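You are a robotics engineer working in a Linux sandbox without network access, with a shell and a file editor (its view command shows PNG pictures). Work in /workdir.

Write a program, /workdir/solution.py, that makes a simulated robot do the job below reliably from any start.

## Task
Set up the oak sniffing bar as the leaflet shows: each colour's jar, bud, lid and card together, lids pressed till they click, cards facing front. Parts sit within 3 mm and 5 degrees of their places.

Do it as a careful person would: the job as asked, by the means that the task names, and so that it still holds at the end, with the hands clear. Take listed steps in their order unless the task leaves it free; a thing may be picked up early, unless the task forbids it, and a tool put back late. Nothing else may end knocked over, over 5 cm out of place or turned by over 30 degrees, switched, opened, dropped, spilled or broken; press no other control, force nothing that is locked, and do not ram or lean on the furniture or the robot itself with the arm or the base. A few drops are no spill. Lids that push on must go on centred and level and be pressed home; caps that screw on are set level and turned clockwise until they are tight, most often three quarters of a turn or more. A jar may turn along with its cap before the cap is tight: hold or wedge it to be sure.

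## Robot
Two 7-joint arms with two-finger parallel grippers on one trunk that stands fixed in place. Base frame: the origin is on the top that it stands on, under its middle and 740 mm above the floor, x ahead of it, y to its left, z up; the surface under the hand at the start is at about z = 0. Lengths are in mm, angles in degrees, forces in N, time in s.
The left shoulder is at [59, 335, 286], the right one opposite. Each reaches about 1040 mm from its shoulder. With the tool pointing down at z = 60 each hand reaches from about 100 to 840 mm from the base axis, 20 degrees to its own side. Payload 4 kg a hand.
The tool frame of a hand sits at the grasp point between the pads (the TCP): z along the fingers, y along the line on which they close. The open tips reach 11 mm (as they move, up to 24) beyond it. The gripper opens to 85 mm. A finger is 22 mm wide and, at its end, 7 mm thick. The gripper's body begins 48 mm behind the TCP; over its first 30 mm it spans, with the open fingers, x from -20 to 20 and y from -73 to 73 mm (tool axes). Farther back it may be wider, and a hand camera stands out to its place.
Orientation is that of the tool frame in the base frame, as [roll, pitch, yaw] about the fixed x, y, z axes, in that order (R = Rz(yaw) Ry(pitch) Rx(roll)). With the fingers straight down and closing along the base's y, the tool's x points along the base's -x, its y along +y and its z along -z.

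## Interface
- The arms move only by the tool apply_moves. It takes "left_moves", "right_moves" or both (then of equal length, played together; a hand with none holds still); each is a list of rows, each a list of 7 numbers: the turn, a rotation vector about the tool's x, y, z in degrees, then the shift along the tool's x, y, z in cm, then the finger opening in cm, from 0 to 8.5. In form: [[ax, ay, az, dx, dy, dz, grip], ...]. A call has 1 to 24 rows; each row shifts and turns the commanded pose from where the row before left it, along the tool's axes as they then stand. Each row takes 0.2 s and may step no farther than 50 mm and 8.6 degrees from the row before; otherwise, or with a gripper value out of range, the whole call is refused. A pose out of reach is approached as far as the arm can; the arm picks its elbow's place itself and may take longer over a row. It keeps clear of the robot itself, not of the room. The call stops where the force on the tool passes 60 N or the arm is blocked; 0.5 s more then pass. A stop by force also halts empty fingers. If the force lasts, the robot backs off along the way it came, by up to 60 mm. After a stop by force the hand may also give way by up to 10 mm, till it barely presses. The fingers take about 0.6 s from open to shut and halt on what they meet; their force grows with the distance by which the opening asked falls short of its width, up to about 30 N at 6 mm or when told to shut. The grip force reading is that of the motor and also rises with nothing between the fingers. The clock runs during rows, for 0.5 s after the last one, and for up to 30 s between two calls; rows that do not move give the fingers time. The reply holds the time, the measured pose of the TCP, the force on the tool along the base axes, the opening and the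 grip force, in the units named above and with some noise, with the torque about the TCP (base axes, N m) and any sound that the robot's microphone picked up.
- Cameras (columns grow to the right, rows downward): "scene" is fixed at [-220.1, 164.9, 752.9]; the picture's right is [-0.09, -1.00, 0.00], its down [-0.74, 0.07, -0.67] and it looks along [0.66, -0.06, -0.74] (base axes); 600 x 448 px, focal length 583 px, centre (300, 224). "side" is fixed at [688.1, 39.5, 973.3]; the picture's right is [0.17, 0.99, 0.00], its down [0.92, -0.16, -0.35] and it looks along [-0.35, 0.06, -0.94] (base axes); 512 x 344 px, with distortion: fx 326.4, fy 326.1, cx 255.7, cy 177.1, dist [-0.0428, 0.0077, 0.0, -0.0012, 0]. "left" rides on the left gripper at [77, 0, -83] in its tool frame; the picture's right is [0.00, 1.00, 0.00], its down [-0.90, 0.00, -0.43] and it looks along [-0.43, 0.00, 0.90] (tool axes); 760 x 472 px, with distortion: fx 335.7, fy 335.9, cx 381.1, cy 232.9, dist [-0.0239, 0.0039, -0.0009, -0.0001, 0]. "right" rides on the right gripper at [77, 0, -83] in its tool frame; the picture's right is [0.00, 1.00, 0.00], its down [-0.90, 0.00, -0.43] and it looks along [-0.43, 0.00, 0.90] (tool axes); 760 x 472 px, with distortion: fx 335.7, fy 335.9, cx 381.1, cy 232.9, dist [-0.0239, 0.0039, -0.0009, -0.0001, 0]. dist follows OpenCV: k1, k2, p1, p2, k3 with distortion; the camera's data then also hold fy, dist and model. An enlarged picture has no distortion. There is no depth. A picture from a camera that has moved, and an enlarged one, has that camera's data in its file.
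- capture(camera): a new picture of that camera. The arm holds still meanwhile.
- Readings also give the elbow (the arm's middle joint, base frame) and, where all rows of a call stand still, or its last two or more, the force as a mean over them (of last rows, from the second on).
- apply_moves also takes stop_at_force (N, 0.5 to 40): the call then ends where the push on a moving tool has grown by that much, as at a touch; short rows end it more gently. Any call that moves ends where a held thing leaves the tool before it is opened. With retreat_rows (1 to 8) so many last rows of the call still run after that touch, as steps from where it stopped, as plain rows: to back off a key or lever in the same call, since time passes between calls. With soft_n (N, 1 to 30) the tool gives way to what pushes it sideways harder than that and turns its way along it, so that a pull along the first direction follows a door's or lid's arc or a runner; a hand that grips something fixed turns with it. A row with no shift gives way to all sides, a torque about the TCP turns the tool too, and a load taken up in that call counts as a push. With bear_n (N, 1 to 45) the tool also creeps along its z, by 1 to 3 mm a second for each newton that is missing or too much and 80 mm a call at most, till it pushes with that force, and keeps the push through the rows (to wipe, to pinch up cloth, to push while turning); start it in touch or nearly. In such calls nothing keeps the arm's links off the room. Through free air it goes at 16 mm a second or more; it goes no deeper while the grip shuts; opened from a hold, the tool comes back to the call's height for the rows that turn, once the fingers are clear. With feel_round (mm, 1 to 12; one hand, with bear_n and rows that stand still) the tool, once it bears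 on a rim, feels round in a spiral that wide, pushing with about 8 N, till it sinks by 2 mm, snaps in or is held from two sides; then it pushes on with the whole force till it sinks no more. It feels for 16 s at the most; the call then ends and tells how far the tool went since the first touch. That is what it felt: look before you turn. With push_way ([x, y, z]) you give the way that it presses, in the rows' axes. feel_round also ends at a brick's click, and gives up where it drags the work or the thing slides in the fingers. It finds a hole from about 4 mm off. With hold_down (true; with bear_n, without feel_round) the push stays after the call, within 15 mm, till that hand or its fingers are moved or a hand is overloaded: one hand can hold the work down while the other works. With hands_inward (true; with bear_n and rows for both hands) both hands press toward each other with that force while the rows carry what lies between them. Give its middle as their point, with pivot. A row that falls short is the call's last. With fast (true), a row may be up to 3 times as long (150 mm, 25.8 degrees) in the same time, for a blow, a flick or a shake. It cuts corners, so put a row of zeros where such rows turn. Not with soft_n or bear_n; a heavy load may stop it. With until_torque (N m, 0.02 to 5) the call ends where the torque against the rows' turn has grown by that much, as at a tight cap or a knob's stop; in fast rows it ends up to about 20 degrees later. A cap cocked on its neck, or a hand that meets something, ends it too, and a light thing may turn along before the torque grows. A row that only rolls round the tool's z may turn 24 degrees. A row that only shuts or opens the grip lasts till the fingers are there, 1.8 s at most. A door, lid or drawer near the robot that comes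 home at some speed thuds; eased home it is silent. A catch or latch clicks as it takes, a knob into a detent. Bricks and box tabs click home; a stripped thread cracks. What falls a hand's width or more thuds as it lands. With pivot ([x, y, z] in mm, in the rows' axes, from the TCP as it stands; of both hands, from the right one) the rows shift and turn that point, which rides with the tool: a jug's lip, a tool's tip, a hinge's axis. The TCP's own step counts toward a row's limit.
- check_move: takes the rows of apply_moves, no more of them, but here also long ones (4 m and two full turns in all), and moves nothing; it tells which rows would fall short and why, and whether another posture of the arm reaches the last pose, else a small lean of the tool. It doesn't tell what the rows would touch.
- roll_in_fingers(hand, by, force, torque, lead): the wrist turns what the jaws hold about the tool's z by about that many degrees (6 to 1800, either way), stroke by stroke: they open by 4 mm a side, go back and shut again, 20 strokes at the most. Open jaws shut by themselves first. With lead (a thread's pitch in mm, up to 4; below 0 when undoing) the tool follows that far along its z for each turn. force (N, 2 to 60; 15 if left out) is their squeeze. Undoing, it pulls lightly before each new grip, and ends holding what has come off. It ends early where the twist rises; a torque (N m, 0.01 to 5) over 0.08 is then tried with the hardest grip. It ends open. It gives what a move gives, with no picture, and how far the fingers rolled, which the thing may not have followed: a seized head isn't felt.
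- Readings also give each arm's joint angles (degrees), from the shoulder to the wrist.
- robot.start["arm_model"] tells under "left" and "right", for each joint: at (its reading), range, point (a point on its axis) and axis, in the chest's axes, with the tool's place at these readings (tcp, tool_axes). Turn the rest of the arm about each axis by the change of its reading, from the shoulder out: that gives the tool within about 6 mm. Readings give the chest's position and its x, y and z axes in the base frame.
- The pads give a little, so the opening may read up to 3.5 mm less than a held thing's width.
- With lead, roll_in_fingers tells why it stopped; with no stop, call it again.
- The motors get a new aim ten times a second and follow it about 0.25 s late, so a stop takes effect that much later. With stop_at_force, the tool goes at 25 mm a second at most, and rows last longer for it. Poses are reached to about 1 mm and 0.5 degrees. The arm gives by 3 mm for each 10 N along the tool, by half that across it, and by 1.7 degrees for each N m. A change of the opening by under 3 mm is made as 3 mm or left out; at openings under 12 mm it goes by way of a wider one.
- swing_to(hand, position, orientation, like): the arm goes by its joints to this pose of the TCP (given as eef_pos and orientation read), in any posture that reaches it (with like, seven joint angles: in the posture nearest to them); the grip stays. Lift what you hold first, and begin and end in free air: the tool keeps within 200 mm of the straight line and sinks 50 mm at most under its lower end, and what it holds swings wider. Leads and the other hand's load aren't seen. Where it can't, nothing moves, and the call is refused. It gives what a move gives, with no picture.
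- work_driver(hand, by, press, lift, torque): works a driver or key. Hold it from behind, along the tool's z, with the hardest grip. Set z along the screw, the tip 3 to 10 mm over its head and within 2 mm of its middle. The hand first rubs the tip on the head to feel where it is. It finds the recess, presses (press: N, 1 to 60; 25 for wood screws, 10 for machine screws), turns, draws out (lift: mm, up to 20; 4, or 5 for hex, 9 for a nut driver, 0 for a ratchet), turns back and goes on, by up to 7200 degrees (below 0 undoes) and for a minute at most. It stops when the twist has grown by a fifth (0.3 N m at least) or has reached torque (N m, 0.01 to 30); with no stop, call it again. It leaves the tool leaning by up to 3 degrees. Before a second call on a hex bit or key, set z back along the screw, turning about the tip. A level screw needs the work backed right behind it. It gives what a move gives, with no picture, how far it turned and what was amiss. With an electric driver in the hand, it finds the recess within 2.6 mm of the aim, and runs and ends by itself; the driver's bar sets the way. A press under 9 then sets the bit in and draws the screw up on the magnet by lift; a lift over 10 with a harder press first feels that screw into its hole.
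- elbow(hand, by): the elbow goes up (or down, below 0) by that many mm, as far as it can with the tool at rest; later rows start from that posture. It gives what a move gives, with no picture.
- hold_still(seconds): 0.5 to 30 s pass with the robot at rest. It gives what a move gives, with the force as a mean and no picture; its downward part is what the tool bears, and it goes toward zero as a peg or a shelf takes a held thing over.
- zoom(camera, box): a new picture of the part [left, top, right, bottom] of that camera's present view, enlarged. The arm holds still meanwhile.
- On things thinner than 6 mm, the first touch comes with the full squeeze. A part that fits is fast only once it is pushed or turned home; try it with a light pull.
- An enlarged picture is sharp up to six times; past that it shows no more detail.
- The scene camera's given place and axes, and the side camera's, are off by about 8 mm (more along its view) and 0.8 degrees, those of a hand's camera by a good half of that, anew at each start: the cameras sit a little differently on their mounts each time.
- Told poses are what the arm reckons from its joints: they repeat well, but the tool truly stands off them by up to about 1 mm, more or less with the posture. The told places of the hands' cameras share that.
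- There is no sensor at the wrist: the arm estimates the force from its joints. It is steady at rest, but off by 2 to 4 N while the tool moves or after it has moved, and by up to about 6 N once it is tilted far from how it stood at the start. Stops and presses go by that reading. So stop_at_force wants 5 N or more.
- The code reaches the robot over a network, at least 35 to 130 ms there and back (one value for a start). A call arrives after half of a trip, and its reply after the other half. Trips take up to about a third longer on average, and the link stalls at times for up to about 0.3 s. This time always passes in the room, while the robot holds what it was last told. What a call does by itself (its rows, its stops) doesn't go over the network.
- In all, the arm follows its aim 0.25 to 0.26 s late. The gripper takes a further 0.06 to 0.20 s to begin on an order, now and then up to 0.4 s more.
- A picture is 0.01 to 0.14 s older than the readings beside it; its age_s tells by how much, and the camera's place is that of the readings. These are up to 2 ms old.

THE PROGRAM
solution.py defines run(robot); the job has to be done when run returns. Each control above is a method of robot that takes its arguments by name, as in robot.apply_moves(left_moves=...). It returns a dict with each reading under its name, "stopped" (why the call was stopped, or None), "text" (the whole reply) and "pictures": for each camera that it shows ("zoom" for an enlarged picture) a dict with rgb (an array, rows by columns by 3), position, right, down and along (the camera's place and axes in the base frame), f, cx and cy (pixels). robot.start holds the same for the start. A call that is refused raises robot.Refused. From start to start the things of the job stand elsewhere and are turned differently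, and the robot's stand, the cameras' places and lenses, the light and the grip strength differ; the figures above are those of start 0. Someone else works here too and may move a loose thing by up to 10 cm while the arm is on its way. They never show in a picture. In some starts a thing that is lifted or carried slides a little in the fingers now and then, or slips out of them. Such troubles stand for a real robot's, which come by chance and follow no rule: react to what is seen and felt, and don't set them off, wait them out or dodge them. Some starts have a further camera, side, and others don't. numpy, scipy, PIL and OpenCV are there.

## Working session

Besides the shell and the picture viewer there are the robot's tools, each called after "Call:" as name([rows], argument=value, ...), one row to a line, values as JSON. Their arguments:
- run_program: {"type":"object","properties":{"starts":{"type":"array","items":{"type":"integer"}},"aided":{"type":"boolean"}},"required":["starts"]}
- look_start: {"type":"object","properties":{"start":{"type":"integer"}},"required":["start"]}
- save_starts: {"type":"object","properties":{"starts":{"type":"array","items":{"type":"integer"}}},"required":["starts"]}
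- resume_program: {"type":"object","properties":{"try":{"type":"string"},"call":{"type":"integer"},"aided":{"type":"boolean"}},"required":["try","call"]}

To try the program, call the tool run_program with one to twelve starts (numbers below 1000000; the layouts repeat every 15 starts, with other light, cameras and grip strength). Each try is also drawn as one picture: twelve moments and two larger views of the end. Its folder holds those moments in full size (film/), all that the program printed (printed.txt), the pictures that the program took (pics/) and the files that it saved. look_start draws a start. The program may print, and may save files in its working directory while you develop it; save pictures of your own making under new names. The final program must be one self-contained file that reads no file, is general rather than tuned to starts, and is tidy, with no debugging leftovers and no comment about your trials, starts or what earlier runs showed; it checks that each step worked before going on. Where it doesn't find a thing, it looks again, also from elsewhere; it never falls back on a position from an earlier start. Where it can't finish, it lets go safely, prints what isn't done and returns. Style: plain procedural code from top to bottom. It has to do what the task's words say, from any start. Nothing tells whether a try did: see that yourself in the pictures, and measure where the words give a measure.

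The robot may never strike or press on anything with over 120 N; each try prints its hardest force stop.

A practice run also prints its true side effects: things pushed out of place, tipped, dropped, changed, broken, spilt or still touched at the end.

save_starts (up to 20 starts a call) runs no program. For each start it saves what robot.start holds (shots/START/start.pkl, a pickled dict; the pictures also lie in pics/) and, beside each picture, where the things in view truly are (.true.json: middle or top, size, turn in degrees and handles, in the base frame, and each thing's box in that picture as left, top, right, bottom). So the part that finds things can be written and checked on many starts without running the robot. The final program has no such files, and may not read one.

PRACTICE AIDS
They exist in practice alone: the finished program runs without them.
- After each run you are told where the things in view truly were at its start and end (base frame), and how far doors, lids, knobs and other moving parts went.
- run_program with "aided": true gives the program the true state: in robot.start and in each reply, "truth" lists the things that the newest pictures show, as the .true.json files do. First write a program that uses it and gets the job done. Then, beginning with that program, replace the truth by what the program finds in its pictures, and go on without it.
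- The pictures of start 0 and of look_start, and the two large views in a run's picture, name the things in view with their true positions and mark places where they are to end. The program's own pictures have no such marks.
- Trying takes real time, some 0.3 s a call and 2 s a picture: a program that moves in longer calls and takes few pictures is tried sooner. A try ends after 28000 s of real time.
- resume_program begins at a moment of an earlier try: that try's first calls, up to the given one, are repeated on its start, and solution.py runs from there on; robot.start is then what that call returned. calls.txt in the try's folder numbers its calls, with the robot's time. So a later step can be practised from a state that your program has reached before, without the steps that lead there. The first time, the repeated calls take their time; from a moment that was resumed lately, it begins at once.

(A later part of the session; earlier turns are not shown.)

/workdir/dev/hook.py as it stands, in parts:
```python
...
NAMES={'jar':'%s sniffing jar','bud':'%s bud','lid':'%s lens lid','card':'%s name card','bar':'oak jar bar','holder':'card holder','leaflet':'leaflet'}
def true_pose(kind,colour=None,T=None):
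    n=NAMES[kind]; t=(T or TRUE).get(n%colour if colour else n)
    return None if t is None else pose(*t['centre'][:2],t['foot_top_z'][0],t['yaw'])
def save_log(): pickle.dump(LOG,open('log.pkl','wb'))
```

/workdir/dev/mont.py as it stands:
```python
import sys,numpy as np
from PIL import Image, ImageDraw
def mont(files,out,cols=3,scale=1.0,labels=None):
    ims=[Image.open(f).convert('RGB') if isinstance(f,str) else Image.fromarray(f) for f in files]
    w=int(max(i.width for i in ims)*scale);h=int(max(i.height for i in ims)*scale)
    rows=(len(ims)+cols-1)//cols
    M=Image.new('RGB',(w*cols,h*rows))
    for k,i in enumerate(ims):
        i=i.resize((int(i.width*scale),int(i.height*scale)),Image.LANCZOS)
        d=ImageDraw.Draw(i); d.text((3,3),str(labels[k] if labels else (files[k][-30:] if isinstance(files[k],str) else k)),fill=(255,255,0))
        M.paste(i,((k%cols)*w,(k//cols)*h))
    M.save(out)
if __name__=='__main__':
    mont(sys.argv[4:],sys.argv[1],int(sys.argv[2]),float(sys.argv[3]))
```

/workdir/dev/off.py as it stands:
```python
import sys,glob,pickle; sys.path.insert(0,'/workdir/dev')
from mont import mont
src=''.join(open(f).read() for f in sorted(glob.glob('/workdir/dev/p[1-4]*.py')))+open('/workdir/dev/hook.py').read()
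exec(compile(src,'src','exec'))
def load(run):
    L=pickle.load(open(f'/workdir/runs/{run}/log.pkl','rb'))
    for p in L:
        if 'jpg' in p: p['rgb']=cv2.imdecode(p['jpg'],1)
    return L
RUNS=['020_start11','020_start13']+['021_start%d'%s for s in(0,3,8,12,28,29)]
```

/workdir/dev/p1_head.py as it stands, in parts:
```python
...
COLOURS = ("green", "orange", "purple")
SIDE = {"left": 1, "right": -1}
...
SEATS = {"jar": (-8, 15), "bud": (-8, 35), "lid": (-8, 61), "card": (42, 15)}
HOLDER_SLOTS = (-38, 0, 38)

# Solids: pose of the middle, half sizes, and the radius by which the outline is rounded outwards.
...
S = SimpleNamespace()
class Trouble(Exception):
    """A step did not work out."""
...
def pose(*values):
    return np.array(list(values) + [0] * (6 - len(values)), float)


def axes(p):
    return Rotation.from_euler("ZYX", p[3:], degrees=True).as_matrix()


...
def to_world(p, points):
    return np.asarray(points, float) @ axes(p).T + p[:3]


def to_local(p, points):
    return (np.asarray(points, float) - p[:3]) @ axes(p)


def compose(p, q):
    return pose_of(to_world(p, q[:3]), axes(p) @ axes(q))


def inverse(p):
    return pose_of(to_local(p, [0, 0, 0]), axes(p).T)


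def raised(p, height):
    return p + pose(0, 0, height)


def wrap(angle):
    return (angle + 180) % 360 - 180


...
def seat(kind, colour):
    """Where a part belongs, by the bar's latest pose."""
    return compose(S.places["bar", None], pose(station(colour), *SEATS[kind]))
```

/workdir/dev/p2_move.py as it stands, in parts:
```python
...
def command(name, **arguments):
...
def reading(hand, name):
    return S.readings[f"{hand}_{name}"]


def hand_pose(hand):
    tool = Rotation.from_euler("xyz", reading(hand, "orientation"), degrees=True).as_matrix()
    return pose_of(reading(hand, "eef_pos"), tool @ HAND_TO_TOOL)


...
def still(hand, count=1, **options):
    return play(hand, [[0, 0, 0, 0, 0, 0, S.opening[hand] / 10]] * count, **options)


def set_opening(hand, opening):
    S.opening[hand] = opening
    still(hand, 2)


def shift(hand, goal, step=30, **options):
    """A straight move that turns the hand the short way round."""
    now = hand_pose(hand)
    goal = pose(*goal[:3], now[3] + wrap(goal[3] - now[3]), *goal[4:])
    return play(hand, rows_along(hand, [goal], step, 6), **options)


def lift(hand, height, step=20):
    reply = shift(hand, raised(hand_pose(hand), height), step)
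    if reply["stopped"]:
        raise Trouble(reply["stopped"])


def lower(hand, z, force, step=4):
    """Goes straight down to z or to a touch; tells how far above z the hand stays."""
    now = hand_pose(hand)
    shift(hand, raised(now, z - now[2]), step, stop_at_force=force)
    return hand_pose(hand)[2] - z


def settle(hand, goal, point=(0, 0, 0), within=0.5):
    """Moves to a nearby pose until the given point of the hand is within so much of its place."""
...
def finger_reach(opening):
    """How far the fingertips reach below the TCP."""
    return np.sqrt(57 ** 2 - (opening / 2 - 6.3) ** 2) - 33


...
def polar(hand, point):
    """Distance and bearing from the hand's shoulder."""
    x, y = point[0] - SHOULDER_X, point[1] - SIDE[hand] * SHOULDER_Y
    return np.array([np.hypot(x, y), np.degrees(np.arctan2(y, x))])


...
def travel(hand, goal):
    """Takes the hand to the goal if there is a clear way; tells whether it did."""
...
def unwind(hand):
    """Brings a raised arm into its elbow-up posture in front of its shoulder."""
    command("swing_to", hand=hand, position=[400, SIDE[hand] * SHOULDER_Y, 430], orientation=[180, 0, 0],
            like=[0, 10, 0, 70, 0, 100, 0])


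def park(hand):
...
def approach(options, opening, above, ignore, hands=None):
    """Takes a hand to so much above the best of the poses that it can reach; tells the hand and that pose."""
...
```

View /workdir/dev/m1.png

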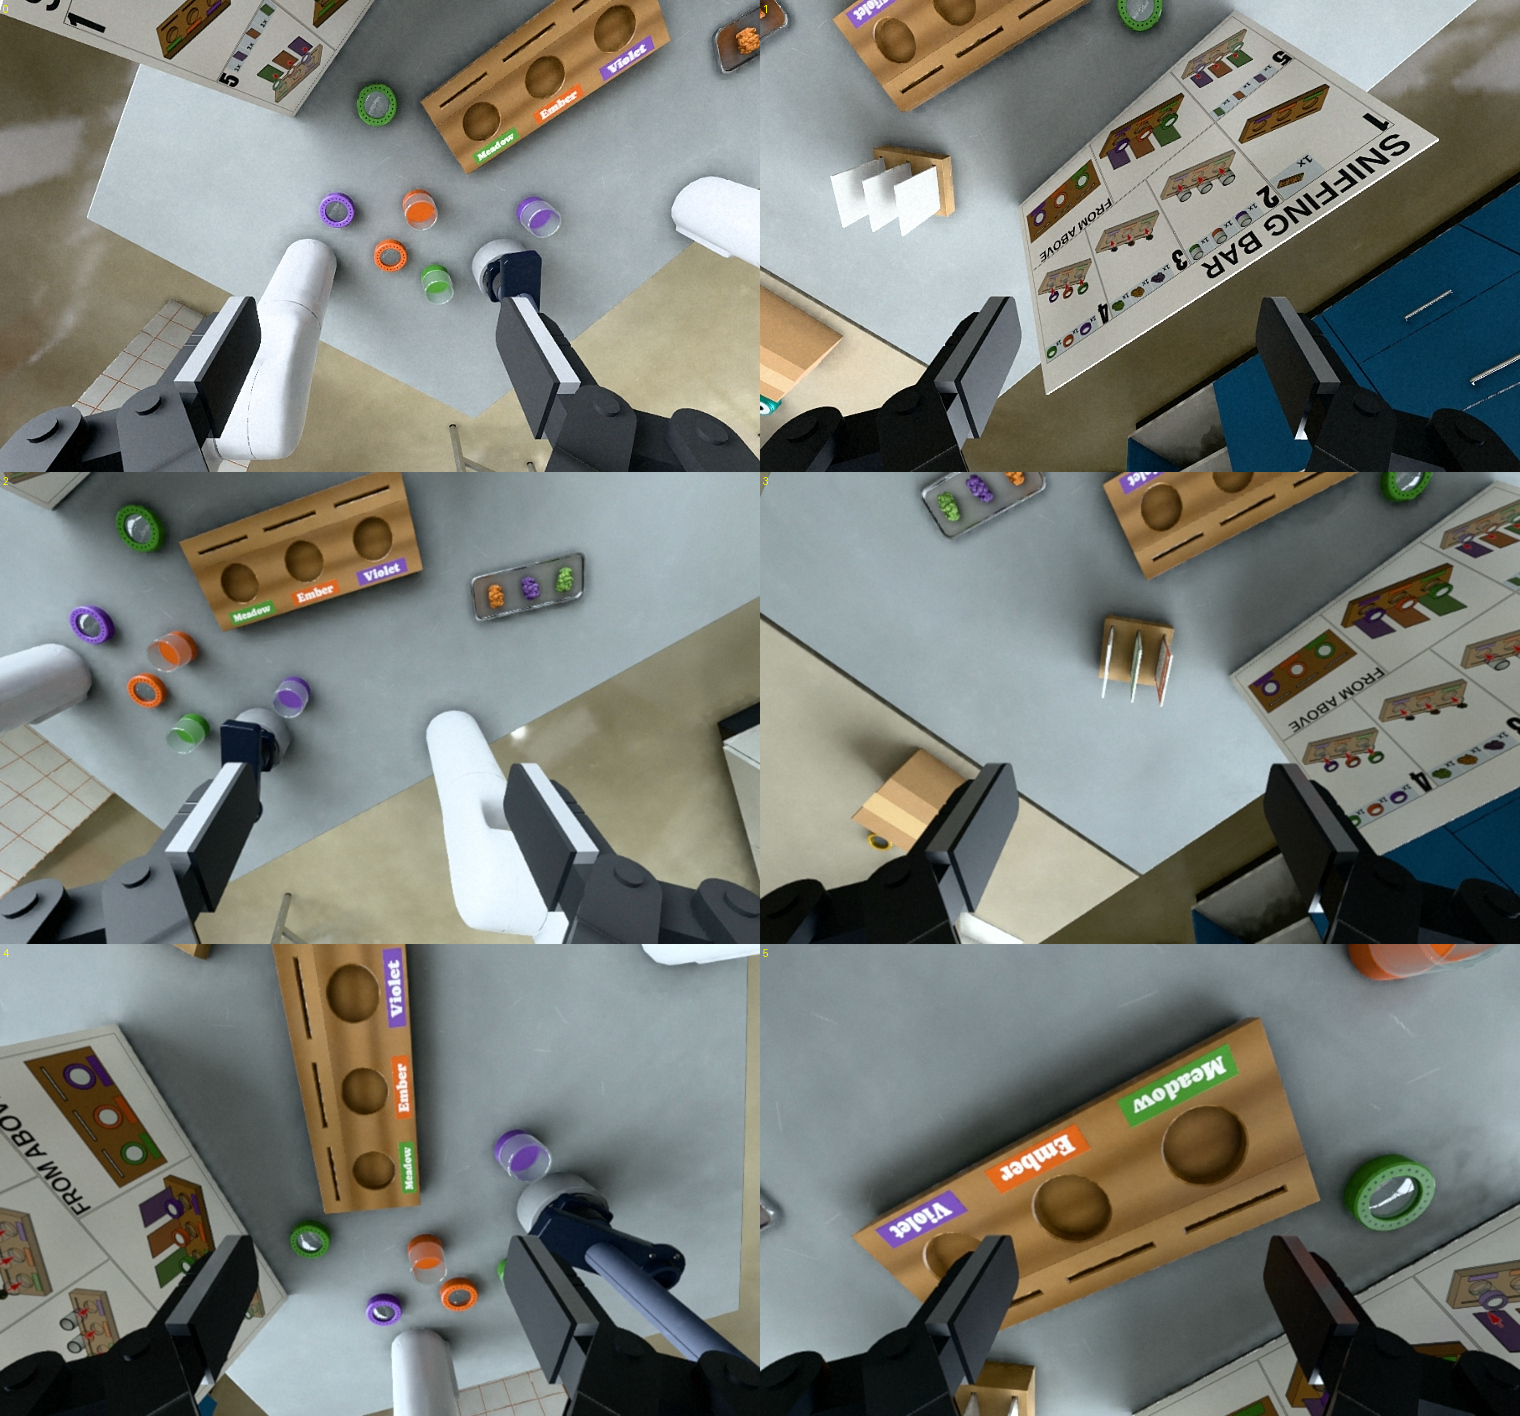

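View /workdir/dev/m2.png

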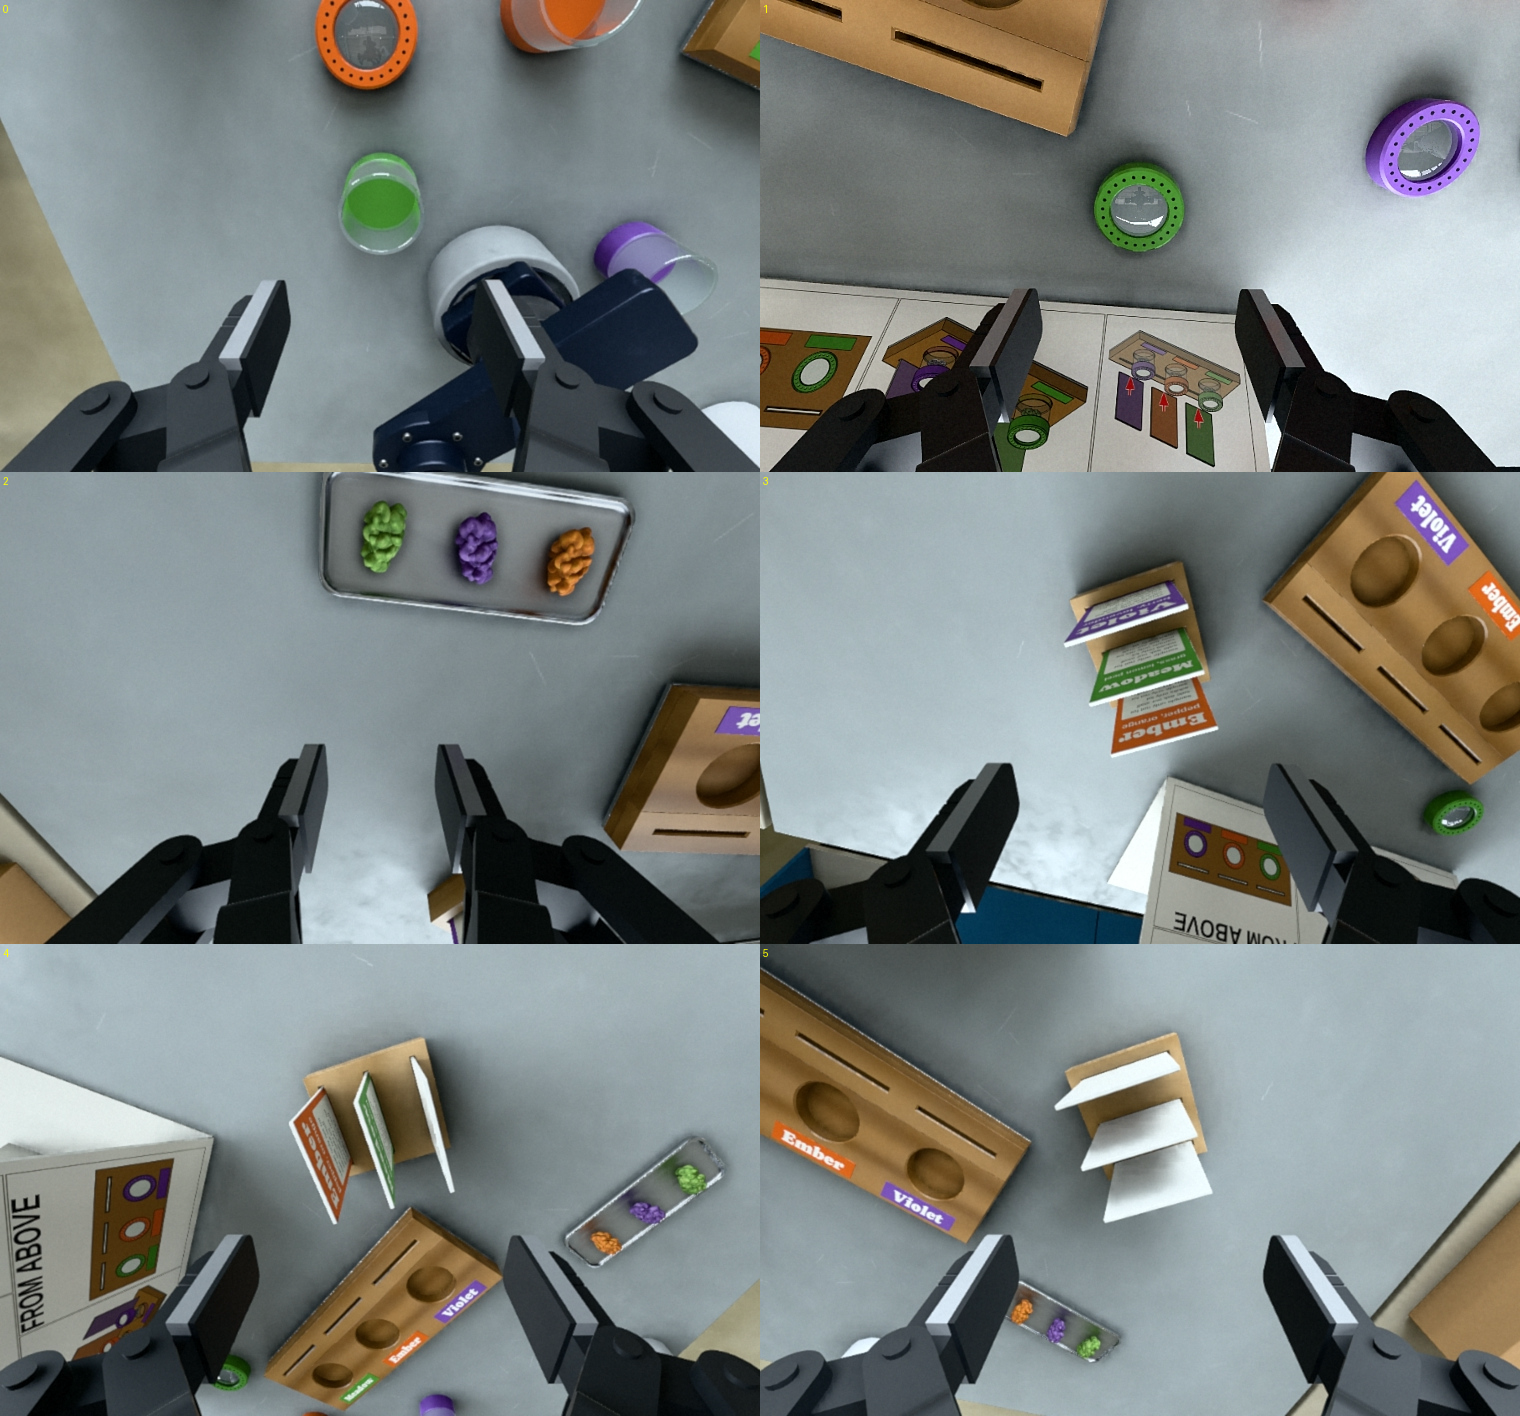

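```bash
cd /workdir && cat > dev/p4_steps.py <<'E'
# ---------------------------------------------------------------- the steps

def grasps(kind, place):
    """Hand poses that hold a thing standing at this place."""
    turns = range(0, 360, 15) if kind in ROUND else (0, 180)
    tips = [pose(0, 0, TIP_HEIGHT[kind] + 11 * abs(np.sin(np.radians(pitch))), turn, pitch)
            for pitch in (0, 10, 20, 30, -10) for turn in turns]
    return [compose(compose(place, tip), pose(0, 0, finger_reach(WIDTH[kind]))) for tip in tips]


def holds(hand, kind):
    return abs(reading(hand, "finger_gap") - WIDTH[kind]) < (3 if kind != "card" else 9)


def fetch(kind, colour):
    """Picks a loose part up; tells with which hand."""
    part, (wide, tight) = (kind, colour), OPENINGS[kind]
    hands = [hand for hand in sorted(SIDE, key=lambda hand: hand != S.active)
             if kind in ROUND or polar(hand, seat(*part))[0] > 255]
    for _ in range(5):
        place = S.places[part]
        hand, goal = approach(grasps(kind, place), wide, 90, [part], hands)
        grasp = compose(inverse(goal), place)
        for height in (HEIGHT[kind] - TIP_HEIGHT[kind] + 16, 0):
            S.places[part] = spot(look(hand), kind, colour)
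            if np.linalg.norm((S.places[part] - place)[:3]) > 12 or abs(wrap(S.places[part][3] - place[3])) > 12:
                break
            goal = compose(S.places[part], inverse(grasp))
            settle(hand, raised(goal, height or hand_pose(hand)[2] - goal[2]))
        else:
            break
    else:
        raise Trouble("it does not stay in its place")
    if lower(hand, goal[2], 8) > 3:
        raise Trouble("the fingers met something")
    set_opening(hand, tight)
    if not holds(hand, kind):
        raise Trouble("the grip missed")
    grasp = compose(inverse(hand_pose(hand)), S.places.pop(part))
    S.load[hand] = kind, grasp
    lift(hand, 40)
    return hand


def aim(hand, kind, colour, height):
    """Brings the held part to so much above its seat, by pictures that show both; tells the hand's pose at the seat."""
    for _ in range(4):
        view = look(hand)
        refit_bar(view)
        refit_load(view, kind, colour)
        now, target = compose(hand_pose(hand), S.load[hand][1]), seat(kind, colour)
        if kind in ROUND:
            target[3] = now[3]
        elif kind == "bud":
            target[3] += 180 * round(wrap(now[3] - target[3]) / 180)
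        goal = compose(target, inverse(S.load[hand][1]))
        error = raised(target, height) - now
        if np.hypot(*error[:2]) < 0.7 and abs(error[2]) < 3 and abs(wrap(error[3])) < 0.7:
            break
        settle(hand, raised(goal, height), S.load[hand][1][:3])
    return goal


def put(hand, kind, colour):
    turns = range(0, 360, 15) if kind in ROUND else (0, 180) if kind == "bud" else (0,)
    options = [compose(seat(kind, colour) + pose(0, 0, 0, turn), inverse(S.load[hand][1])) for turn in turns]
    approach(options, WIDTH[kind], ENTRY[kind] + 45, [(other, colour) for other in SEATS], [hand])
    for _ in range(4):
        goal = aim(hand, kind, colour, ENTRY[kind] + 8)
        if kind == "bud":
            short = lower(hand, goal[2] + 17, 6, 2)
            break
        short = lower(hand, goal[2] - 4, 8, 3) - 4
        print("   short", kind, round(short, 1))
        if short < 3:
            break
        lift(hand, 10)
    else:
        raise Trouble("it does not go in")
    if kind == "card":
        now = hand_pose(hand)
        shift(hand, now + pose(*axes(seat(kind, colour)) @ (0, 1.8, 0.5)))
    set_opening(hand, OPENINGS[kind][0] if kind != "bud" else 25)
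    S.load[hand] = None
    S.done.add((kind, colour))
    lift(hand, 60)
    placed(look(hand), kind, colour)


def press(colour):
    place = seat("lid", colour)
    options = [place + pose(0, 0, 16 + finger_reach(38), turn) for turn in range(0, 360, 15)]
    hand, goal = approach(options, 38, 30, [(other, colour) for other in SEATS])
    refit_bar(look(hand))
    goal[:2] = seat("lid", colour)[:2]
    settle(hand, raised(goal, 8))
    short = lower(hand, goal[2] - 3, 6, 2) - 3
    for force in (15, 25, 35, 45):
        reply = still(hand, 5, bear_n=force)
        print("   press", force, round(short, 1), round(hand_pose(hand)[2] - goal[2], 1), reading(hand, "ft_force"), reply.get("heard"))
        if reply.get("heard"):
            break
    lift(hand, 50)
    placed(look(hand), "lid", colour)


def recover(hand):
    S.load[hand] = None
    look(hand)
    set_opening(hand, max(reading(hand, "finger_gap") + 12, 20))
    lift(hand, 60)


def run(robot):
    S.robot, S.readings, S.active = robot, robot.start, "right"
    S.opening, S.load, S.places, S.done = dict.fromkeys(SIDE, 85), dict.fromkeys(SIDE), {}, set()
    for hand in SIDE:
        lift(hand, 430 - hand_pose(hand)[2], 40)
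    for hand in SIDE:
        unwind(hand)
    survey()
    for hand in ("right", "left"):
        calibrate(hand)
    for kind in SEATS:
        for colour in COLOURS:
            for _ in range(2):
                try:
                    print(kind, colour)
                    put(fetch(kind, colour), kind, colour)
                    if kind == "lid":
                        press(colour)
                    break
                except Trouble as trouble:
                    print("TROUBLE", kind, colour, trouble)
                    recover(S.active)
                    if (kind, colour) in S.done:
                        break
                    survey()
    park(S.active)
E
cat > dev/consts.txt <<'E'
ROUND = ("jar", "lid")
WIDTH = {"jar": 50, "bud": 21, "lid": 56, "card": 3}
HEIGHT = {"jar": 52, "bud": 19, "lid": 16, "card": 115}
TIP_HEIGHT = {"jar": 25, "bud": 8, "lid": 3, "card": 88}
OPENINGS = {"jar": (68, 0), "bud": (36, 19), "lid": (72, 0), "card": (22, 0)}
ENTRY = {"jar": 11, "bud": 32, "lid": 6, "card": 11}
E
python - <<'E'
s=open('/workdir/dev/p1_head.py').read()
s=s.replace("HOLDER_SLOTS = (-38, 0, 38)\n","HOLDER_SLOTS = (-38, 0, 38)\n"+open('/workdir/dev/consts.txt').read())
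open('/workdir/dev/p1_head.py','w').write(s)
E
cat > dev/stub.py <<'E'
LAST={}
def watch():
    for n,t in TRUE.items():
        o=LAST.get(n); held=[l[0] for l in S.load.values() if l]
        if o and (np.linalg.norm(np.subtract(o['centre'],t['centre']))>3.5 or abs(wrap(o['yaw']-t['yaw']))>6) and n!=getattr(S,'cur',''):
            print('  MOVED',COUNT['n'],n,o['centre'],o['yaw'],'->',t['centre'],t['yaw'],t['tilt'])
        LAST[n]=t
def look(hand):
    import inspect
    S.tag=inspect.stack()[1].function; command('capture',camera=hand); watch(); return SimpleNamespace(hand=hand)
def know():
    for k in('bar','holder','leaflet'):
        if true_pose(k) is not None: S.places[k,None]=true_pose(k)
    for k in SEATS:
        for c in COLOURS:
            if true_pose(k,c) is not None and (k,c) not in S.done: S.places[k,c]=true_pose(k,c)
def survey():
    for h in sorted(SIDE,key=lambda h:h==S.active):
        s=SIDE[h]
        for p in (pose(260,s*170,430,180-s*10),pose(450,s*170,430,0)):
            if travel(h,p): look(h)
            else: print('survey fails',h,p,S.why[:100])
    know()
def calibrate(h):
    bar=S.places['bar',None]
    for z,x,turns in((320,0,(-90,90)),(140,0,(120,0,-120))):
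        p=compose(bar,pose(x,-25,z))
        for t in turns:
            p[3]=180+polar(h,p)[1]+t
            if travel(h,p): look(h)
            else: print('cal fails',h,p)
def spot(v,k,c):
    p=true_pose(k,c); o=S.places[k,c]
    if np.linalg.norm((p-o)[:3])>3: print('  SPOT moved',k,c,o,p,TRUE[NAMES[k]%c]['tilt'],'hand',hand_pose(v.hand))
    if k in ROUND: p[3]=o[3]
    S.cur=NAMES[k]%c
    return p
def refit_bar(v): S.places['bar',None]=true_pose('bar')
def refit_load(v,k,c):
    t=TRUE[NAMES[k]%c]; h=v.hand; g=S.load[h][1]; H=hand_pose(h)
    d=to_local(H,t['centre'])-to_world(g,[0,0,HEIGHT[k]/2])
    if np.abs(d).max()>2.2 or t['tilt']>2:
        print('  SLID',COUNT['n'],k,c,d,'tilt',t['tilt'],'gap',reading(h,'finger_gap')); S.load[h]=k,g+pose(*d)
def placed(v,k,c):
    t=TRUE[NAMES[k]%c]; s=seat(k,c)
    print('  placed',k,c,to_local(s,t['centre'])-[0,0,HEIGHT[k]/2],'yaw',wrap(t['yaw']-s[3]),'tilt',t['tilt'],v.hand[0],COUNT['n']); S.cur=''
_run=run
def run(robot):
    for t in robot.start.get('truth',[]): TRUE[t['name']]=t
    try: _run(robot)
    finally:
        save_log(); print(COUNT,S.readings['clock'])
E
cat dev/p1_head.py dev/p2_move.py dev/p4_steps.py dev/hook.py dev/stub.py > solution.py; python -c "import solution"
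```

```text
(no output)
```

Call:
run_program(starts=[1,2], aided=true)

```text
start 1: the program ran to its end; ended at 586 s after 480 calls; force stops 0; side effects: sb bud green broken; sb jar orange is still touched; picture: runs/022_start1/film.png
truly, at the start (base frame, mm): oak jar bar middle [340.0, -18.0, 14.0], turned -20.0 degrees; green sniffing jar middle [48.0, 102.0, 26.0], turned -55.0 degrees; green bud middle [416.0, -390.0, 14.0], turned 56.0 degrees; green name card middle [544.0, -236.0, 63.0], turned -75.0 degrees; orange sniffing jar middle [146.0, 86.0, 26.0], turned -26.0 degrees; orange bud middle [328.0, -351.0, 14.0], turned 70.0 degrees; orange name card middle [580.0, -227.0, 63.0], turned -75.0 degrees; purple sniffing jar middle [130.0, -114.0, 26.0], turned -61.0 degrees; purple bud middle [372.0, -371.0, 14.0], turned 84.0 degrees; purple name card middle [507.0, -246.0, 63.0], turned -75.0 degrees; green lens lid middle [205.0, 165.0, 8.0], turned -62.0 degrees; orange lens lid middle [112.0, 182.0, 8.0], turned -45.0 degrees; purple lens lid middle [184.0, 311.0, 8.0], turned -40.0 degrees; leaflet middle [510.0, 179.0, 133.0], turned -50.0 degrees; card holder middle [542.0, -237.0, 13.0], turned -75.0 degrees; sample tray middle [372.0, -371.0, 4.0], turned -24.0 degrees
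truly, at the end (base frame, mm): oak jar bar middle [340.0, -18.0, 14.0], turned -20.0 degrees; green sniffing jar middle [247.0, 6.0, 41.0], turned -5.0 degrees; green bud middle [419.0, -394.0, 13.0], turned 58.0 degrees; green name card middle [265.0, 55.0, 73.0], turned -20.0 degrees; orange sniffing jar middle [228.0, 586.0, 405.0], turned -138.0 degrees; orange bud middle [230.0, 591.0, 408.0], turned -122.0 degrees; orange name card middle [353.0, 18.0, 72.0], turned -20.0 degrees; purple sniffing jar middle [429.0, -57.0, 41.0], turned 32.0 degrees; purple bud middle [294.0, 112.0, 10.0], turned -78.0 degrees; purple name card middle [447.0, -7.0, 72.0], turned -20.0 degrees; green lens lid middle [247.0, 6.0, 69.0], turned -20.0 degrees; orange lens lid middle [381.0, -129.0, 28.0], turned -115.0 degrees; purple lens lid middle [429.0, -57.0, 69.0], turned -20.0 degrees
 14.9] None
  heard 286 snap
   press 25 1.4 0.0 [-0.3, -4.8, 25.7] snap
  !! stopped 287 stopped in row 2 (right hand): the held thing left the tool; the commanded pose is now the measured one
TROUBLE lid green stopped in row 2 (right hand): the held thing left the tool; the commanded pose is now the measured one
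lid orange
   short lid -3.7
  placed lid orange [ -4.78   9.45 -34.  ] yaw 2.0 tilt 0 r 308
   press 15 -3.4 -32.1 [0.7, 0.0, 0.7] None
   press 25 -3.4 -34.2 [-1.4, -3.5, 26.3] None
   press 35 -3.4 -34.4 [-2.5, -5.8, 34.1] None
   press 45 -3.4 -55.1 [-0.5, -8.9, 21.2] None
  !! stopped 319 stopped in row 2 (right hand): the held thing left the tool; the commanded pose is now the measured one
TROUBLE lid orange stopped in row 2 (right hand): the held thing left the tool; the commanded pose is now the measured one
  MOVED 320 orange lens lid [336.0, -15.0, 35.0] -18.0 -> [344.0, -7.0, 35.0] -30.0 0
lid purple
  MOVED 333 orange lens lid [344.0, -7.0, 35.0] -30.0 -> [346.0, -1.0, 35.0] -30.0 0
   short lid 1.2
  placed lid purple [-0.57  0.17  1.  ] yaw 0.0 tilt 0 r 350
   press 15 1.3 1.3 [0.2, -0.9, 15.5] None
  heard 361 snap
   press 25 1.3 0.1 [-1.0, -2.1, 24.7] snap
  !! stopped 362 stopped in row 3 (right hand): the held thing left the tool; the commanded pose is now the measured one
TROUBLE lid purple stopped in row 3 (right hand): the held thing left the tool; the commanded pose is now the measured one
card green
   short card 0.3
  placed card green [0.56 0.95 0.5 ] yaw 0.0 tilt 1 r 388
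card orange
  MOVED 407 orange lens lid [346.0, -1.0, 35.0] -30.0 -> [352.0, 15.0, 53.0] -25.0 63
  SLID 407 card orange [0.32 6.44 0.54] tilt 8 gap 6.5
  MOVED 410 orange lens lid [352.0, 15.0, 53.0] -25.0 -> [350.0, 10.0, 52.0] -26.0 53
  SLID 410 card orange [-0.19  1.69  0.13] tilt 10 gap 7.2
  SLID 416 card orange [0.34 1.03 0.23] tilt 12 gap 8.0
   short card 5.3
  MOVED 424 orange lens lid [351.0, 12.0, 52.0] -26.0 -> [381.0, -129.0, 28.0] -115.0 90
  SLID 424 card orange [-0.06 -8.69 -1.5 ] tilt 1 gap 2.9
   short card 0.3
  placed card orange [-0.1  -3.72 -0.5 ] yaw 0.0 tilt 4 r 431
card purple
  SPOT moved card purple [ 507. -246.    5.  -75.    0.    0.] [ 510. -245.    5.  -75.    0.    0.] 2 hand [ 507.  -246.2  206.3  -75.1    0.2   -0.1]
   short card 11.6
   short card 12.0
   short card -0.3
  placed card purple [ 0.78  4.93 -0.5 ] yaw 0.0 tilt 5 r 477
{'apply_moves': 294, 'n': 480, 'swing_to': 3, 'check_move': 92, 'capture': 91} 586.0

start 2: the program ran to its end; ended at 572 s after 435 calls; force stops 0; side effects: sb bud green broken; sb bud orange broken; picture: runs/022_start2/film.png
truly, at the start (base frame, mm): oak jar bar middle [354.0, -40.0, 14.0], turned -24.0 degrees; green sniffing jar middle [17.0, 147.0, 26.0], turned -73.0 degrees; green bud middle [490.0, -410.0, 14.0], turned -3.0 degrees; green name card middle [572.0, -171.0, 63.0], turned -51.0 degrees; orange sniffing jar middle [135.0, 88.0, 26.0], turned -44.0 degrees; orange bud middle [477.0, -315.0, 14.0], turned 11.0 degrees; orange name card middle [601.0, -147.0, 63.0], turned -51.0 degrees; purple sniffing jar middle [86.0, -65.0, 26.0], turned -77.0 degrees; purple bud middle [483.0, -362.0, 14.0], turned 25.0 degrees; purple name card middle [542.0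, -195.0, 63.0], turned -51.0 degrees; green lens lid middle [215.0, 190.0, 8.0], turned -72.0 degrees; orange lens lid middle [93.0, 190.0, 8.0], turned -38.0 degrees; purple lens lid middle [294.0, 261.0, 8.0], turned -67.0 degrees; leaflet middle [554.0, 116.0, 133.0], turned -44.0 degrees; sample tray middle [483.0, -362.0, 4.0], turned -83.0 degrees; card holder middle [571.0, -172.0, 13.0], turned -51.0 degrees
truly, at the end (base frame, mm): oak jar bar middle [354.0, -40.0, 14.0], turned -24.0 degrees; green sniffing jar middle [465.0, -248.0, 31.0], turned -156.0 degrees; green bud middle [465.0, -239.0, 29.0], turned 1.0 degrees; green name card middle [284.0, 39.0, 73.0], turned -24.0 degrees; orange sniffing jar middle [352.0, -47.0, 41.0], turned -9.0 degrees; orange bud middle [471.0, -297.0, 10.0], turned 9.0 degrees; orange name card middle [372.0, -1.0, 73.0], turned -24.0 degrees; purple sniffing jar middle [439.0, -87.0, 41.0], turned 62.0 degrees; purple bud middle [482.0, -10.0, 10.0], turned -28.0 degrees; purple name card middle [459.0, -40.0, 73.0], turned -24.0 degrees; green lens lid middle [276.0, 3.0, 35.0], turned 147.0 degrees; orange lens lid middle [352.0, -47.0, 69.0], turned 148.0 degrees; purple lens lid middle [439.0, -87.0, 69.0], turned 171.0 degrees
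 6.0 -> [470.0, -285.0, 35.0] 5.0 13
TROUBLE bud orange the fingers met something
  MOVED 208 green sniffing jar [469.0, -281.0, 36.0] -156.0 -> [465.0, -248.0, 31.0] -156.0 13
  MOVED 208 green bud [470.0, -286.0, 34.0] 6.0 -> [465.0, -239.0, 29.0] 1.0 13
  MOVED 208 purple bud [483.0, -359.0, 14.0] 25.0 -> [480.0, -344.0, 14.0] 26.0 0
  MOVED 208 sample tray [483.0, -360.0, 4.0] -83.0 -> [480.0, -344.0, 4.0] -82.0 0
bud purple
  MOVED 250 purple sniffing jar [439.0, -86.0, 41.0] 51.0 -> [438.0, -87.0, 101.0] 52.0 0
  placed bud purple [-0.55 -9.71 61.5 ] yaw -3.0 tilt 37 r 250
lid green
  MOVED 253 purple sniffing jar [438.0, -87.0, 101.0] 52.0 -> [438.0, -87.0, 41.0] 63.0 0
  MOVED 253 purple bud [434.0, -95.0, 106.0] -27.0 -> [482.0, -10.0, 10.0] -28.0 120
   short lid -4.2
  placed lid green [  0.25   9.16 -34.  ] yaw 169.0 tilt 0 r 282
   press 15 -3.4 -26.6 [1.3, 0.0, -0.5] None
   press 25 -3.4 -33.8 [0.6, 0.2, 24.2] None
   press 35 -3.4 -39.0 [2.6, -0.2, 28.3] None
   press 45 -3.4 -55.6 [-0.9, -1.6, 18.0] None
  !! stopped 294 stopped in row 2 (right hand): the held thing left the tool; the commanded pose is now the measured one
TROUBLE lid green stopped in row 2 (right hand): the held thing left the tool; the commanded pose is now the measured one
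  MOVED 295 green lens lid [267.0, 0.0, 35.0] 145.0 -> [276.0, 3.0, 35.0] 147.0 0
lid orange
  SPOT moved lid orange [ 93. 190.   0. -38.   0.   0.] [118. 122.   0. -30.   0.   0.] 0 hand [ 93.2 189.1  51.4 142.4   0.1   0. ]
   short lid 1.2
  placed lid orange [0.11 0.38 1.  ] yaw 173.0 tilt 0 r 332
   press 15 1.3 0.7 [0.2, -2.1, 16.0] None
  heard 339 snap
   press 25 1.3 -0.1 [-2.1, -3.9, 23.8] snap
  placed lid orange [ 1.02  0.79 -0.  ] yaw 172.0 tilt 0 r 341
lid purple
   short lid 1.1
  placed lid purple [1.68 0.04 1.  ] yaw -165.0 tilt 0 r 361
  heard 368 snap
   press 15 1.1 0.0 [0.0, -1.5, 13.1] snap
  !! stopped 369 stopped in row 3 (right hand): the held thing left the tool; the commanded pose is now the measured one
TROUBLE lid purple stopped in row 3 (right hand): the held thing left the tool; the commanded pose is now the measured one
card green
   short card 0.1
  placed card green [-0.08  1.7   0.5 ] yaw 0.0 tilt 1 r 390
card orange
   short card 0.4
  placed card orange [0.58 0.95 0.5 ] yaw 0.0 tilt 1 r 412
card purple
   short card 0.1
  placed card purple [-0.08  0.71  0.5 ] yaw 0.0 tilt 1 r 433
{'apply_moves': 280, 'n': 435, 'swing_to': 2, 'check_move': 59, 'capture': 94} 572.1
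```

```bash
cd /workdir; head -c 2600 runs/022_start1/printed.txt; echo ------; head -c 2600 runs/022_start2/printed.txt; ls runs/022_start1; sed -n 118,150p runs/022_start1/calls.txt | cut -c1-260
```

```text
jar green
   short jar -0.1
  placed jar green [ 1.34 -0.91 -0.  ] yaw 15.0 tilt 0 r 85
jar orange
   short jar -0.0
  placed jar orange [-0.08 -0.54 -0.  ] yaw 165.0 tilt 0 r 103
jar purple
   short jar -0.1
  placed jar purple [-0.57  0.17 -0.  ] yaw 15.0 tilt 0 r 121
bud green
  !! stopped 131 stopped in row 2 (right hand): the held thing left the tool; the commanded pose is now the measured one
  SLID 135 bud green [-312.87  318.43  -55.69] tilt 4 gap 19.2
  SLID 142 bud green [-195.77  200.15   -9.35] tilt 4 gap 19.2
  SLID 153 bud green [0. 0. 0.] tilt 4 gap 19.2
  SLID 164 bud green [0. 0. 0.] tilt 4 gap 19.2
  placed bud green [ 298.84 -318.3   -31.5 ] yaw 78.0 tilt 4 r 178
bud orange
  MOVED 238 orange sniffing jar [337.0, -26.0, 41.0] 145.0 -> [338.0, -26.0, 100.0] 145.0 0
  placed bud orange [ 1.45  1.08 59.5 ] yaw -180.0 tilt 0 l 238
bud purple
  MOVED 243 orange sniffing jar [338.0, -26.0, 100.0] 145.0 -> [228.0, 586.0, 406.0] -138.0 9
  MOVED 243 orange bud [339.0, -25.0, 104.0] 160.0 -> [229.0, 591.0, 409.0] -123.0 9
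  MOVED 261 purple sniffing jar [427.0, -58.0, 41.0] -5.0 -> [428.0, -57.0, 100.0] -6.0 0
  placed bud purple [-0.05  4.61 59.5 ] yaw 179.0 tilt 0 r 261
lid green
  MOVED 264 purple sniffing jar [428.0, -57.0, 100.0] -6.0 -> [428.0, -57.0, 41.0] 31.0 0
  MOVED 264 purple bud [429.0, -54.0, 104.0] 159.0 -> [294.0, 112.0, 10.0] -78.0 0
   short lid 1.2
  placed lid green [1.   0.03 1.  ] yaw 0.0 tilt 0 r 278
   press 15 1.4 0.9 [0.8, -2.4, 14.9] None
  heard 286 snap
   press 25 1.4 0.0 [-0.3, -4.8, 25.7] snap
  !! stopped 287 stopped in row 2 (right hand): the held thing left the tool; the commanded pose is now the measured one
TROUBLE lid green stopped in row 2 (right hand): the held thing left the tool; the commanded pose is now the measured one
lid orange
   short lid -3.7
  placed lid orange [ -4.78   9.45 -34.  ] yaw 2.0 tilt 0 r 308
   press 15 -3.4 -32.1 [0.7, 0.0, 0.7] None
   press 25 -3.4 -34.2 [-1.4, -3.5, 26.3] None
   press 35 -3.4 -34.4 [-2.5, -5.8, 34.1] None
   press 45 -3.4 -55.1 [-0.5, -8.9, 21.2] None
  !! stopped 319 stopped in row 2 (right hand): the held thing left the tool; the commanded pose is now the measured one
TROUBLE lid orange stopped in row 2 (right hand): the held thing left the tool; the commanded pose is now the measured one
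  MOVED 320 orange lens lid [336.0, -15.0, 35.0] -18.0 -> [344.0, -7.0, 35.0] -30.0 0
lid purple
  MOVED 333 orange lens lid [344.0, -7.0, 35.0] -30.0 -> [346.0, -1.0, 35.0] -30.0 0
   short lid 1.2
  placed lid purple [-0.57  0.17  1.  ] yaw 0.0 tilt 0 r 350
   press 15 1------
jar green
   short jar -0.1
  placed jar green [ 0.26 -0.69 -0.  ] yaw -164.0 tilt 0 r 85
jar orange
   short jar 0.1
  placed jar orange [ 0.11  0.38 -0.  ] yaw 15.0 tilt 0 r 107
jar purple
   short jar -0.5
  placed jar purple [ 0.36  0.55 -0.  ] yaw 75.0 tilt 0 r 130
bud green
  MOVED 159 green sniffing jar [263.0, -9.0, 41.0] 172.0 -> [264.0, -8.0, 100.0] 171.0 0
  placed bud green [ 1.27  1.95 59.5 ] yaw -7.0 tilt 0 r 159
bud orange
  MOVED 162 green sniffing jar [264.0, -8.0, 100.0] 171.0 -> [484.0, -313.0, 81.0] -154.0 14
  MOVED 162 green bud [265.0, -7.0, 104.0] -31.0 -> [484.0, -312.0, 85.0] 3.0 14
  MOVED 167 green sniffing jar [484.0, -313.0, 81.0] -154.0 -> [475.0, -299.0, 37.0] -156.0 9
  MOVED 167 green bud [484.0, -312.0, 85.0] 3.0 -> [475.0, -303.0, 36.0] 3.0 9
  SPOT moved bud orange [ 477. -315.    4.   11.    0.    0.] [ 474. -313.   -4.   10.    0.    0.] 10 hand [ 477.2 -314.9   63.3 -168.9    0.2   -0.1]
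TROUBLE bud orange the fingers met something
  MOVED 170 green sniffing jar [475.0, -299.0, 37.0] -156.0 -> [472.0, -297.0, 37.0] -157.0 11
  MOVED 170 green bud [475.0, -303.0, 36.0] 3.0 -> [472.0, -301.0, 38.0] 2.0 12
  MOVED 177 green sniffing jar [472.0, -297.0, 37.0] -157.0 -> [466.0, -273.0, 32.0] -156.0 17
  MOVED 177 green bud [472.0, -301.0, 38.0] 2.0 -> [466.0, -264.0, 29.0] 6.0 17
bud orange
  MOVED 199 green sniffing jar [466.0, -273.0, 32.0] -156.0 -> [469.0, -283.0, 35.0] -156.0 13
  MOVED 199 green bud [466.0, -264.0, 29.0] 6.0 -> [470.0, -285.0, 35.0] 5.0 13
TROUBLE bud orange the fingers met something
  MOVED 208 green sniffing jar [469.0, -281.0, 36.0] -156.0 -> [465.0, -248.0, 31.0] -156.0 13
  MOVED 208 green bud [470.0, -286.0, 34.0] 6.0 -> [465.0, -239.0, 29.0] 1.0 13
  MOVED 208 purple bud [483.0, -359.0, 14.0] 25.0 -> [480.0, -344.0, 14.0] 26.0 0
  MOVED 208 sample tray [483.0, -360.0, 4.0] -83.0 -> [480.0, -344.0, 4.0] -82.0 0
bud purple
  MOVED 250 purple sniffing jar [439.0, -86.0, 41.0] 51.0 -> [438.0, -87.0, 101.0] 52.0 0
  placed bud purple [-0.55 -9.71 61.5 ] yaw -3.0 tilt 37 r 250
lid green
  MOVED 253 purple sniffing jar [438.0, -87.0, 101.0] 52.0 -> [438.0, -87.0, 41.0] 63.0 0
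  MOVED 253 purple bud [434.0, -95.0, 106.0] -27.0 -> [482.0, -10.0, 10.0] -28.0 120
   short lid -4.2
  placed lid green [  0.25   9.16 -34.  ] yaw 169.0 tilt 0 r 282
   press 15 -3.4 -26.6 [1.3, 0.0, -0.5] None
   press 25 -3.4 -33.8 [0.6, 0.2, 24.2] None
   press 35 -3.4 -39.0 [2.6, -0.2, 28.3] None
   press 45 -3.4 -55.6 [-0.9, -1.6, 18.0] None
  !! stopped 294 stopped in row 2 (right hand): the held thing left the tool; calls.txt
film
film.png
log.pkl
pics
printed.txt
solution.py
118 201.0 s apply_moves
119 202.4 s apply_moves
120 203.9 s apply_moves
121 204.0 s capture
122 204.2 s check_move
123 208.2 s apply_moves
124 208.3 s capture
125 210.4 s apply_moves
126 211.2 s apply_moves
127 212.0 s apply_moves
128 212.9 s apply_moves
129 213.0 s capture
130 215.0 s apply_moves
131 216.9 s apply_moves
132 218.1 s apply_moves
133 218.3 s check_move
134 222.1 s apply_moves
135 222.2 s capture
136 228.1 s apply_moves
137 229.7 s apply_moves
138 230.5 s apply_moves
139 231.3 s apply_moves
140 232.2 s apply_moves
141 233.0 s apply_moves
142 233.1 s capture
143 233.9 s apply_moves
144 234.8 s apply_moves
145 235.6 s apply_moves
146 236.4 s apply_moves
147 237.2 s apply_moves
148 238.0 s apply_moves
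149 238.8 s apply_moves
150 239.7 s apply_moves
```

```bash
cd /workdir && cat > /tmp/a.py <<'E'
exec(open('dev/off.py').read())
L=load('022_start1')
for p in L:
    if 120<p['n']<262: print(p['n'],p['cam'],p['tag'],p['hand'],p['gap'])
print([L[25]['truth'][c+' bud'] for c in COLOURS])
ims=[p['rgb'] for p in L if p['n'] in(124,129,238,261)]
mont(ims,'dev/m1.png',2,1.0)
E
python /tmp/a.py; grep -n "bud" -i runs/018_start7/printed.txt | head -30; cat dev/e9.py | head -70
```

```text
121 right put [ 429.   -55.   123.  -110.2   -9.9    0.2] 68.4
124 right fetch [ 418.3 -386.8  128.3 -123.8  -10.2   -0.1] 36.5
129 right fetch [ 418.5 -386.6   64.5 -124.   -10.2   -0.1] 36.5
135 right aim [251.8   6.5 145.5 159.9 -10.1   0.2] 19.2
142 right aim [141.5 259.2 192.8 159.9 -10.1  -0.3] 19.2
153 right aim [141.5 259.2 192.8 159.9 -10.1  -0.3] 19.2
164 right aim [141.5 259.2 192.8 159.9 -10.1  -0.3] 19.2
178 right put [141.2 259.  197.5 159.9 -10.1  -0.3] 25.3
222 left fetch [ 328.7 -347.7  128.4   70.1   10.     0.1] 35.5
225 left fetch [ 329.7 -347.2   64.5   69.6   10.    -0.4] 35.5
231 left aim [332.9 -24.5 144.  159.8  10.1  -0.1] 19.6
234 left aim [334.1 -24.7 108.6 159.3   9.8  -0.5] 19.6
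238 left put [334.3 -25.2 145.5 159.3   9.8  -0.4] 24.9
243 right fetch [ 372.8 -371.6  124.8   84.2    0.1    0. ] 35.9
245 right fetch [ 372.3 -371.1   62.3   83.7    0.1    0. ] 35.9
251 right aim [427.3 -57.5 144.2 159.7   0.    0. ] 19.6
257 right aim [428.5 -56.8 106.9 159.7   0.   -0. ] 19.6
261 right put [428.3 -57.2 144.  159.7   0.   -0.1] 24.9
[{'name': 'green bud', 'centre': [416.0, -390.0, 14.0], 'size': [34.0, 22.0, 19.0], 'yaw': 56.0, 'tilt': 0, 'foot_top_z': [4.0, 23.0]}, {'name': 'orange bud', 'centre': [328.0, -351.0, 14.0], 'size': [34.0, 22.0, 19.0], 'yaw': 70.0, 'tilt': 0, 'foot_top_z': [4.0, 23.0]}, {'name': 'purple bud', 'centre': [372.0, -371.0, 14.0], 'size': [34.0, 22.0, 19.0], 'yaw': 84.0, 'tilt': 0, 'foot_top_z': [4.0, 23.0]}]
2:    true purple bud [255.0, -275.0, 14.0] 22.0 0 [4.0, 23.0]
10:    true purple bud [255.0, -274.0, 14.0] 22.0 0 [4.0, 23.0]
12:    true purple bud [457.0, -39.0, 88.0] 103.0 0 [78.0, 98.0]
25:    true purple bud [457.0, -40.0, 45.0] 103.0 0 [35.0, 54.0]
27:    true purple bud [457.0, -40.0, 45.0] 103.0 0 [35.0, 54.0]
29:    true purple bud [457.0, -40.0, 45.0] 103.0 0 [35.0, 54.0]
31:    true orange bud [252.0, -228.0, 14.0] 8.0 0 [4.0, 23.0]
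38:    true orange bud [252.0, -227.0, 14.0] 8.0 1 [4.0, 24.0]
40:    true orange bud [434.0, 51.0, 85.0] -76.0 2 [75.0, 96.0]
45:    true orange bud [436.0, 51.0, 63.0] -76.0 1 [53.0, 73.0]
47:    true orange bud [435.0, 49.0, 45.0] -80.0 2 [34.0, 55.0]
49:    true orange bud [435.0, 49.0, 45.0] -80.0 2 [35.0, 55.0]
def run(robot):
    init(robot); h='right'; n='purple name card'; S['right_grip']=0
    w=where(h); W=np.array([441.8,54.6,0])+rz(-76.15)@[96,42,0]; y=-76.15
    S[h+'_aim']=w.copy(); B=rz(y); z=w[2]
    def P(dx,dy,dz,dyaw=0): return [*(W+B@[dx,dy,z+dz]),y+dyaw,0,0]
    for dx,dy,da in ((0,1,0),(0,1.6,0),(0,2.2,0),(0,3,0),(0,-1.6,0),(0,-2.2,0),(1.2,0,0),(2,0,0),(2.8,0,0),(-2,0,0),(0,0,1.5),(0,0,2.5)):
        go(h,[P(0,0,0),P(0,0,16),P(dx,dy,16,da)],step=5)
        w=where(h); R=axes_of(w); foot=(w[:3]+R@[0,0,110]-W)@B
        for dz in (10,8,6,4,0):
            go(h,[P(dx,dy,dz,da)],step=2); F=np.array(S['last'][h+'_ft_force'])
            if F[2]>7: break
        print(dx,dy,da,'foot',foot.round(1),'reached',dz,(where(h)[2]-z).round(1),'F',(F@B).round(1))
        if dz>0: go(h,[P(dx,dy,16,da),P(0,0,16),P(0,0,0)],step=3)
    tshow(n)
```

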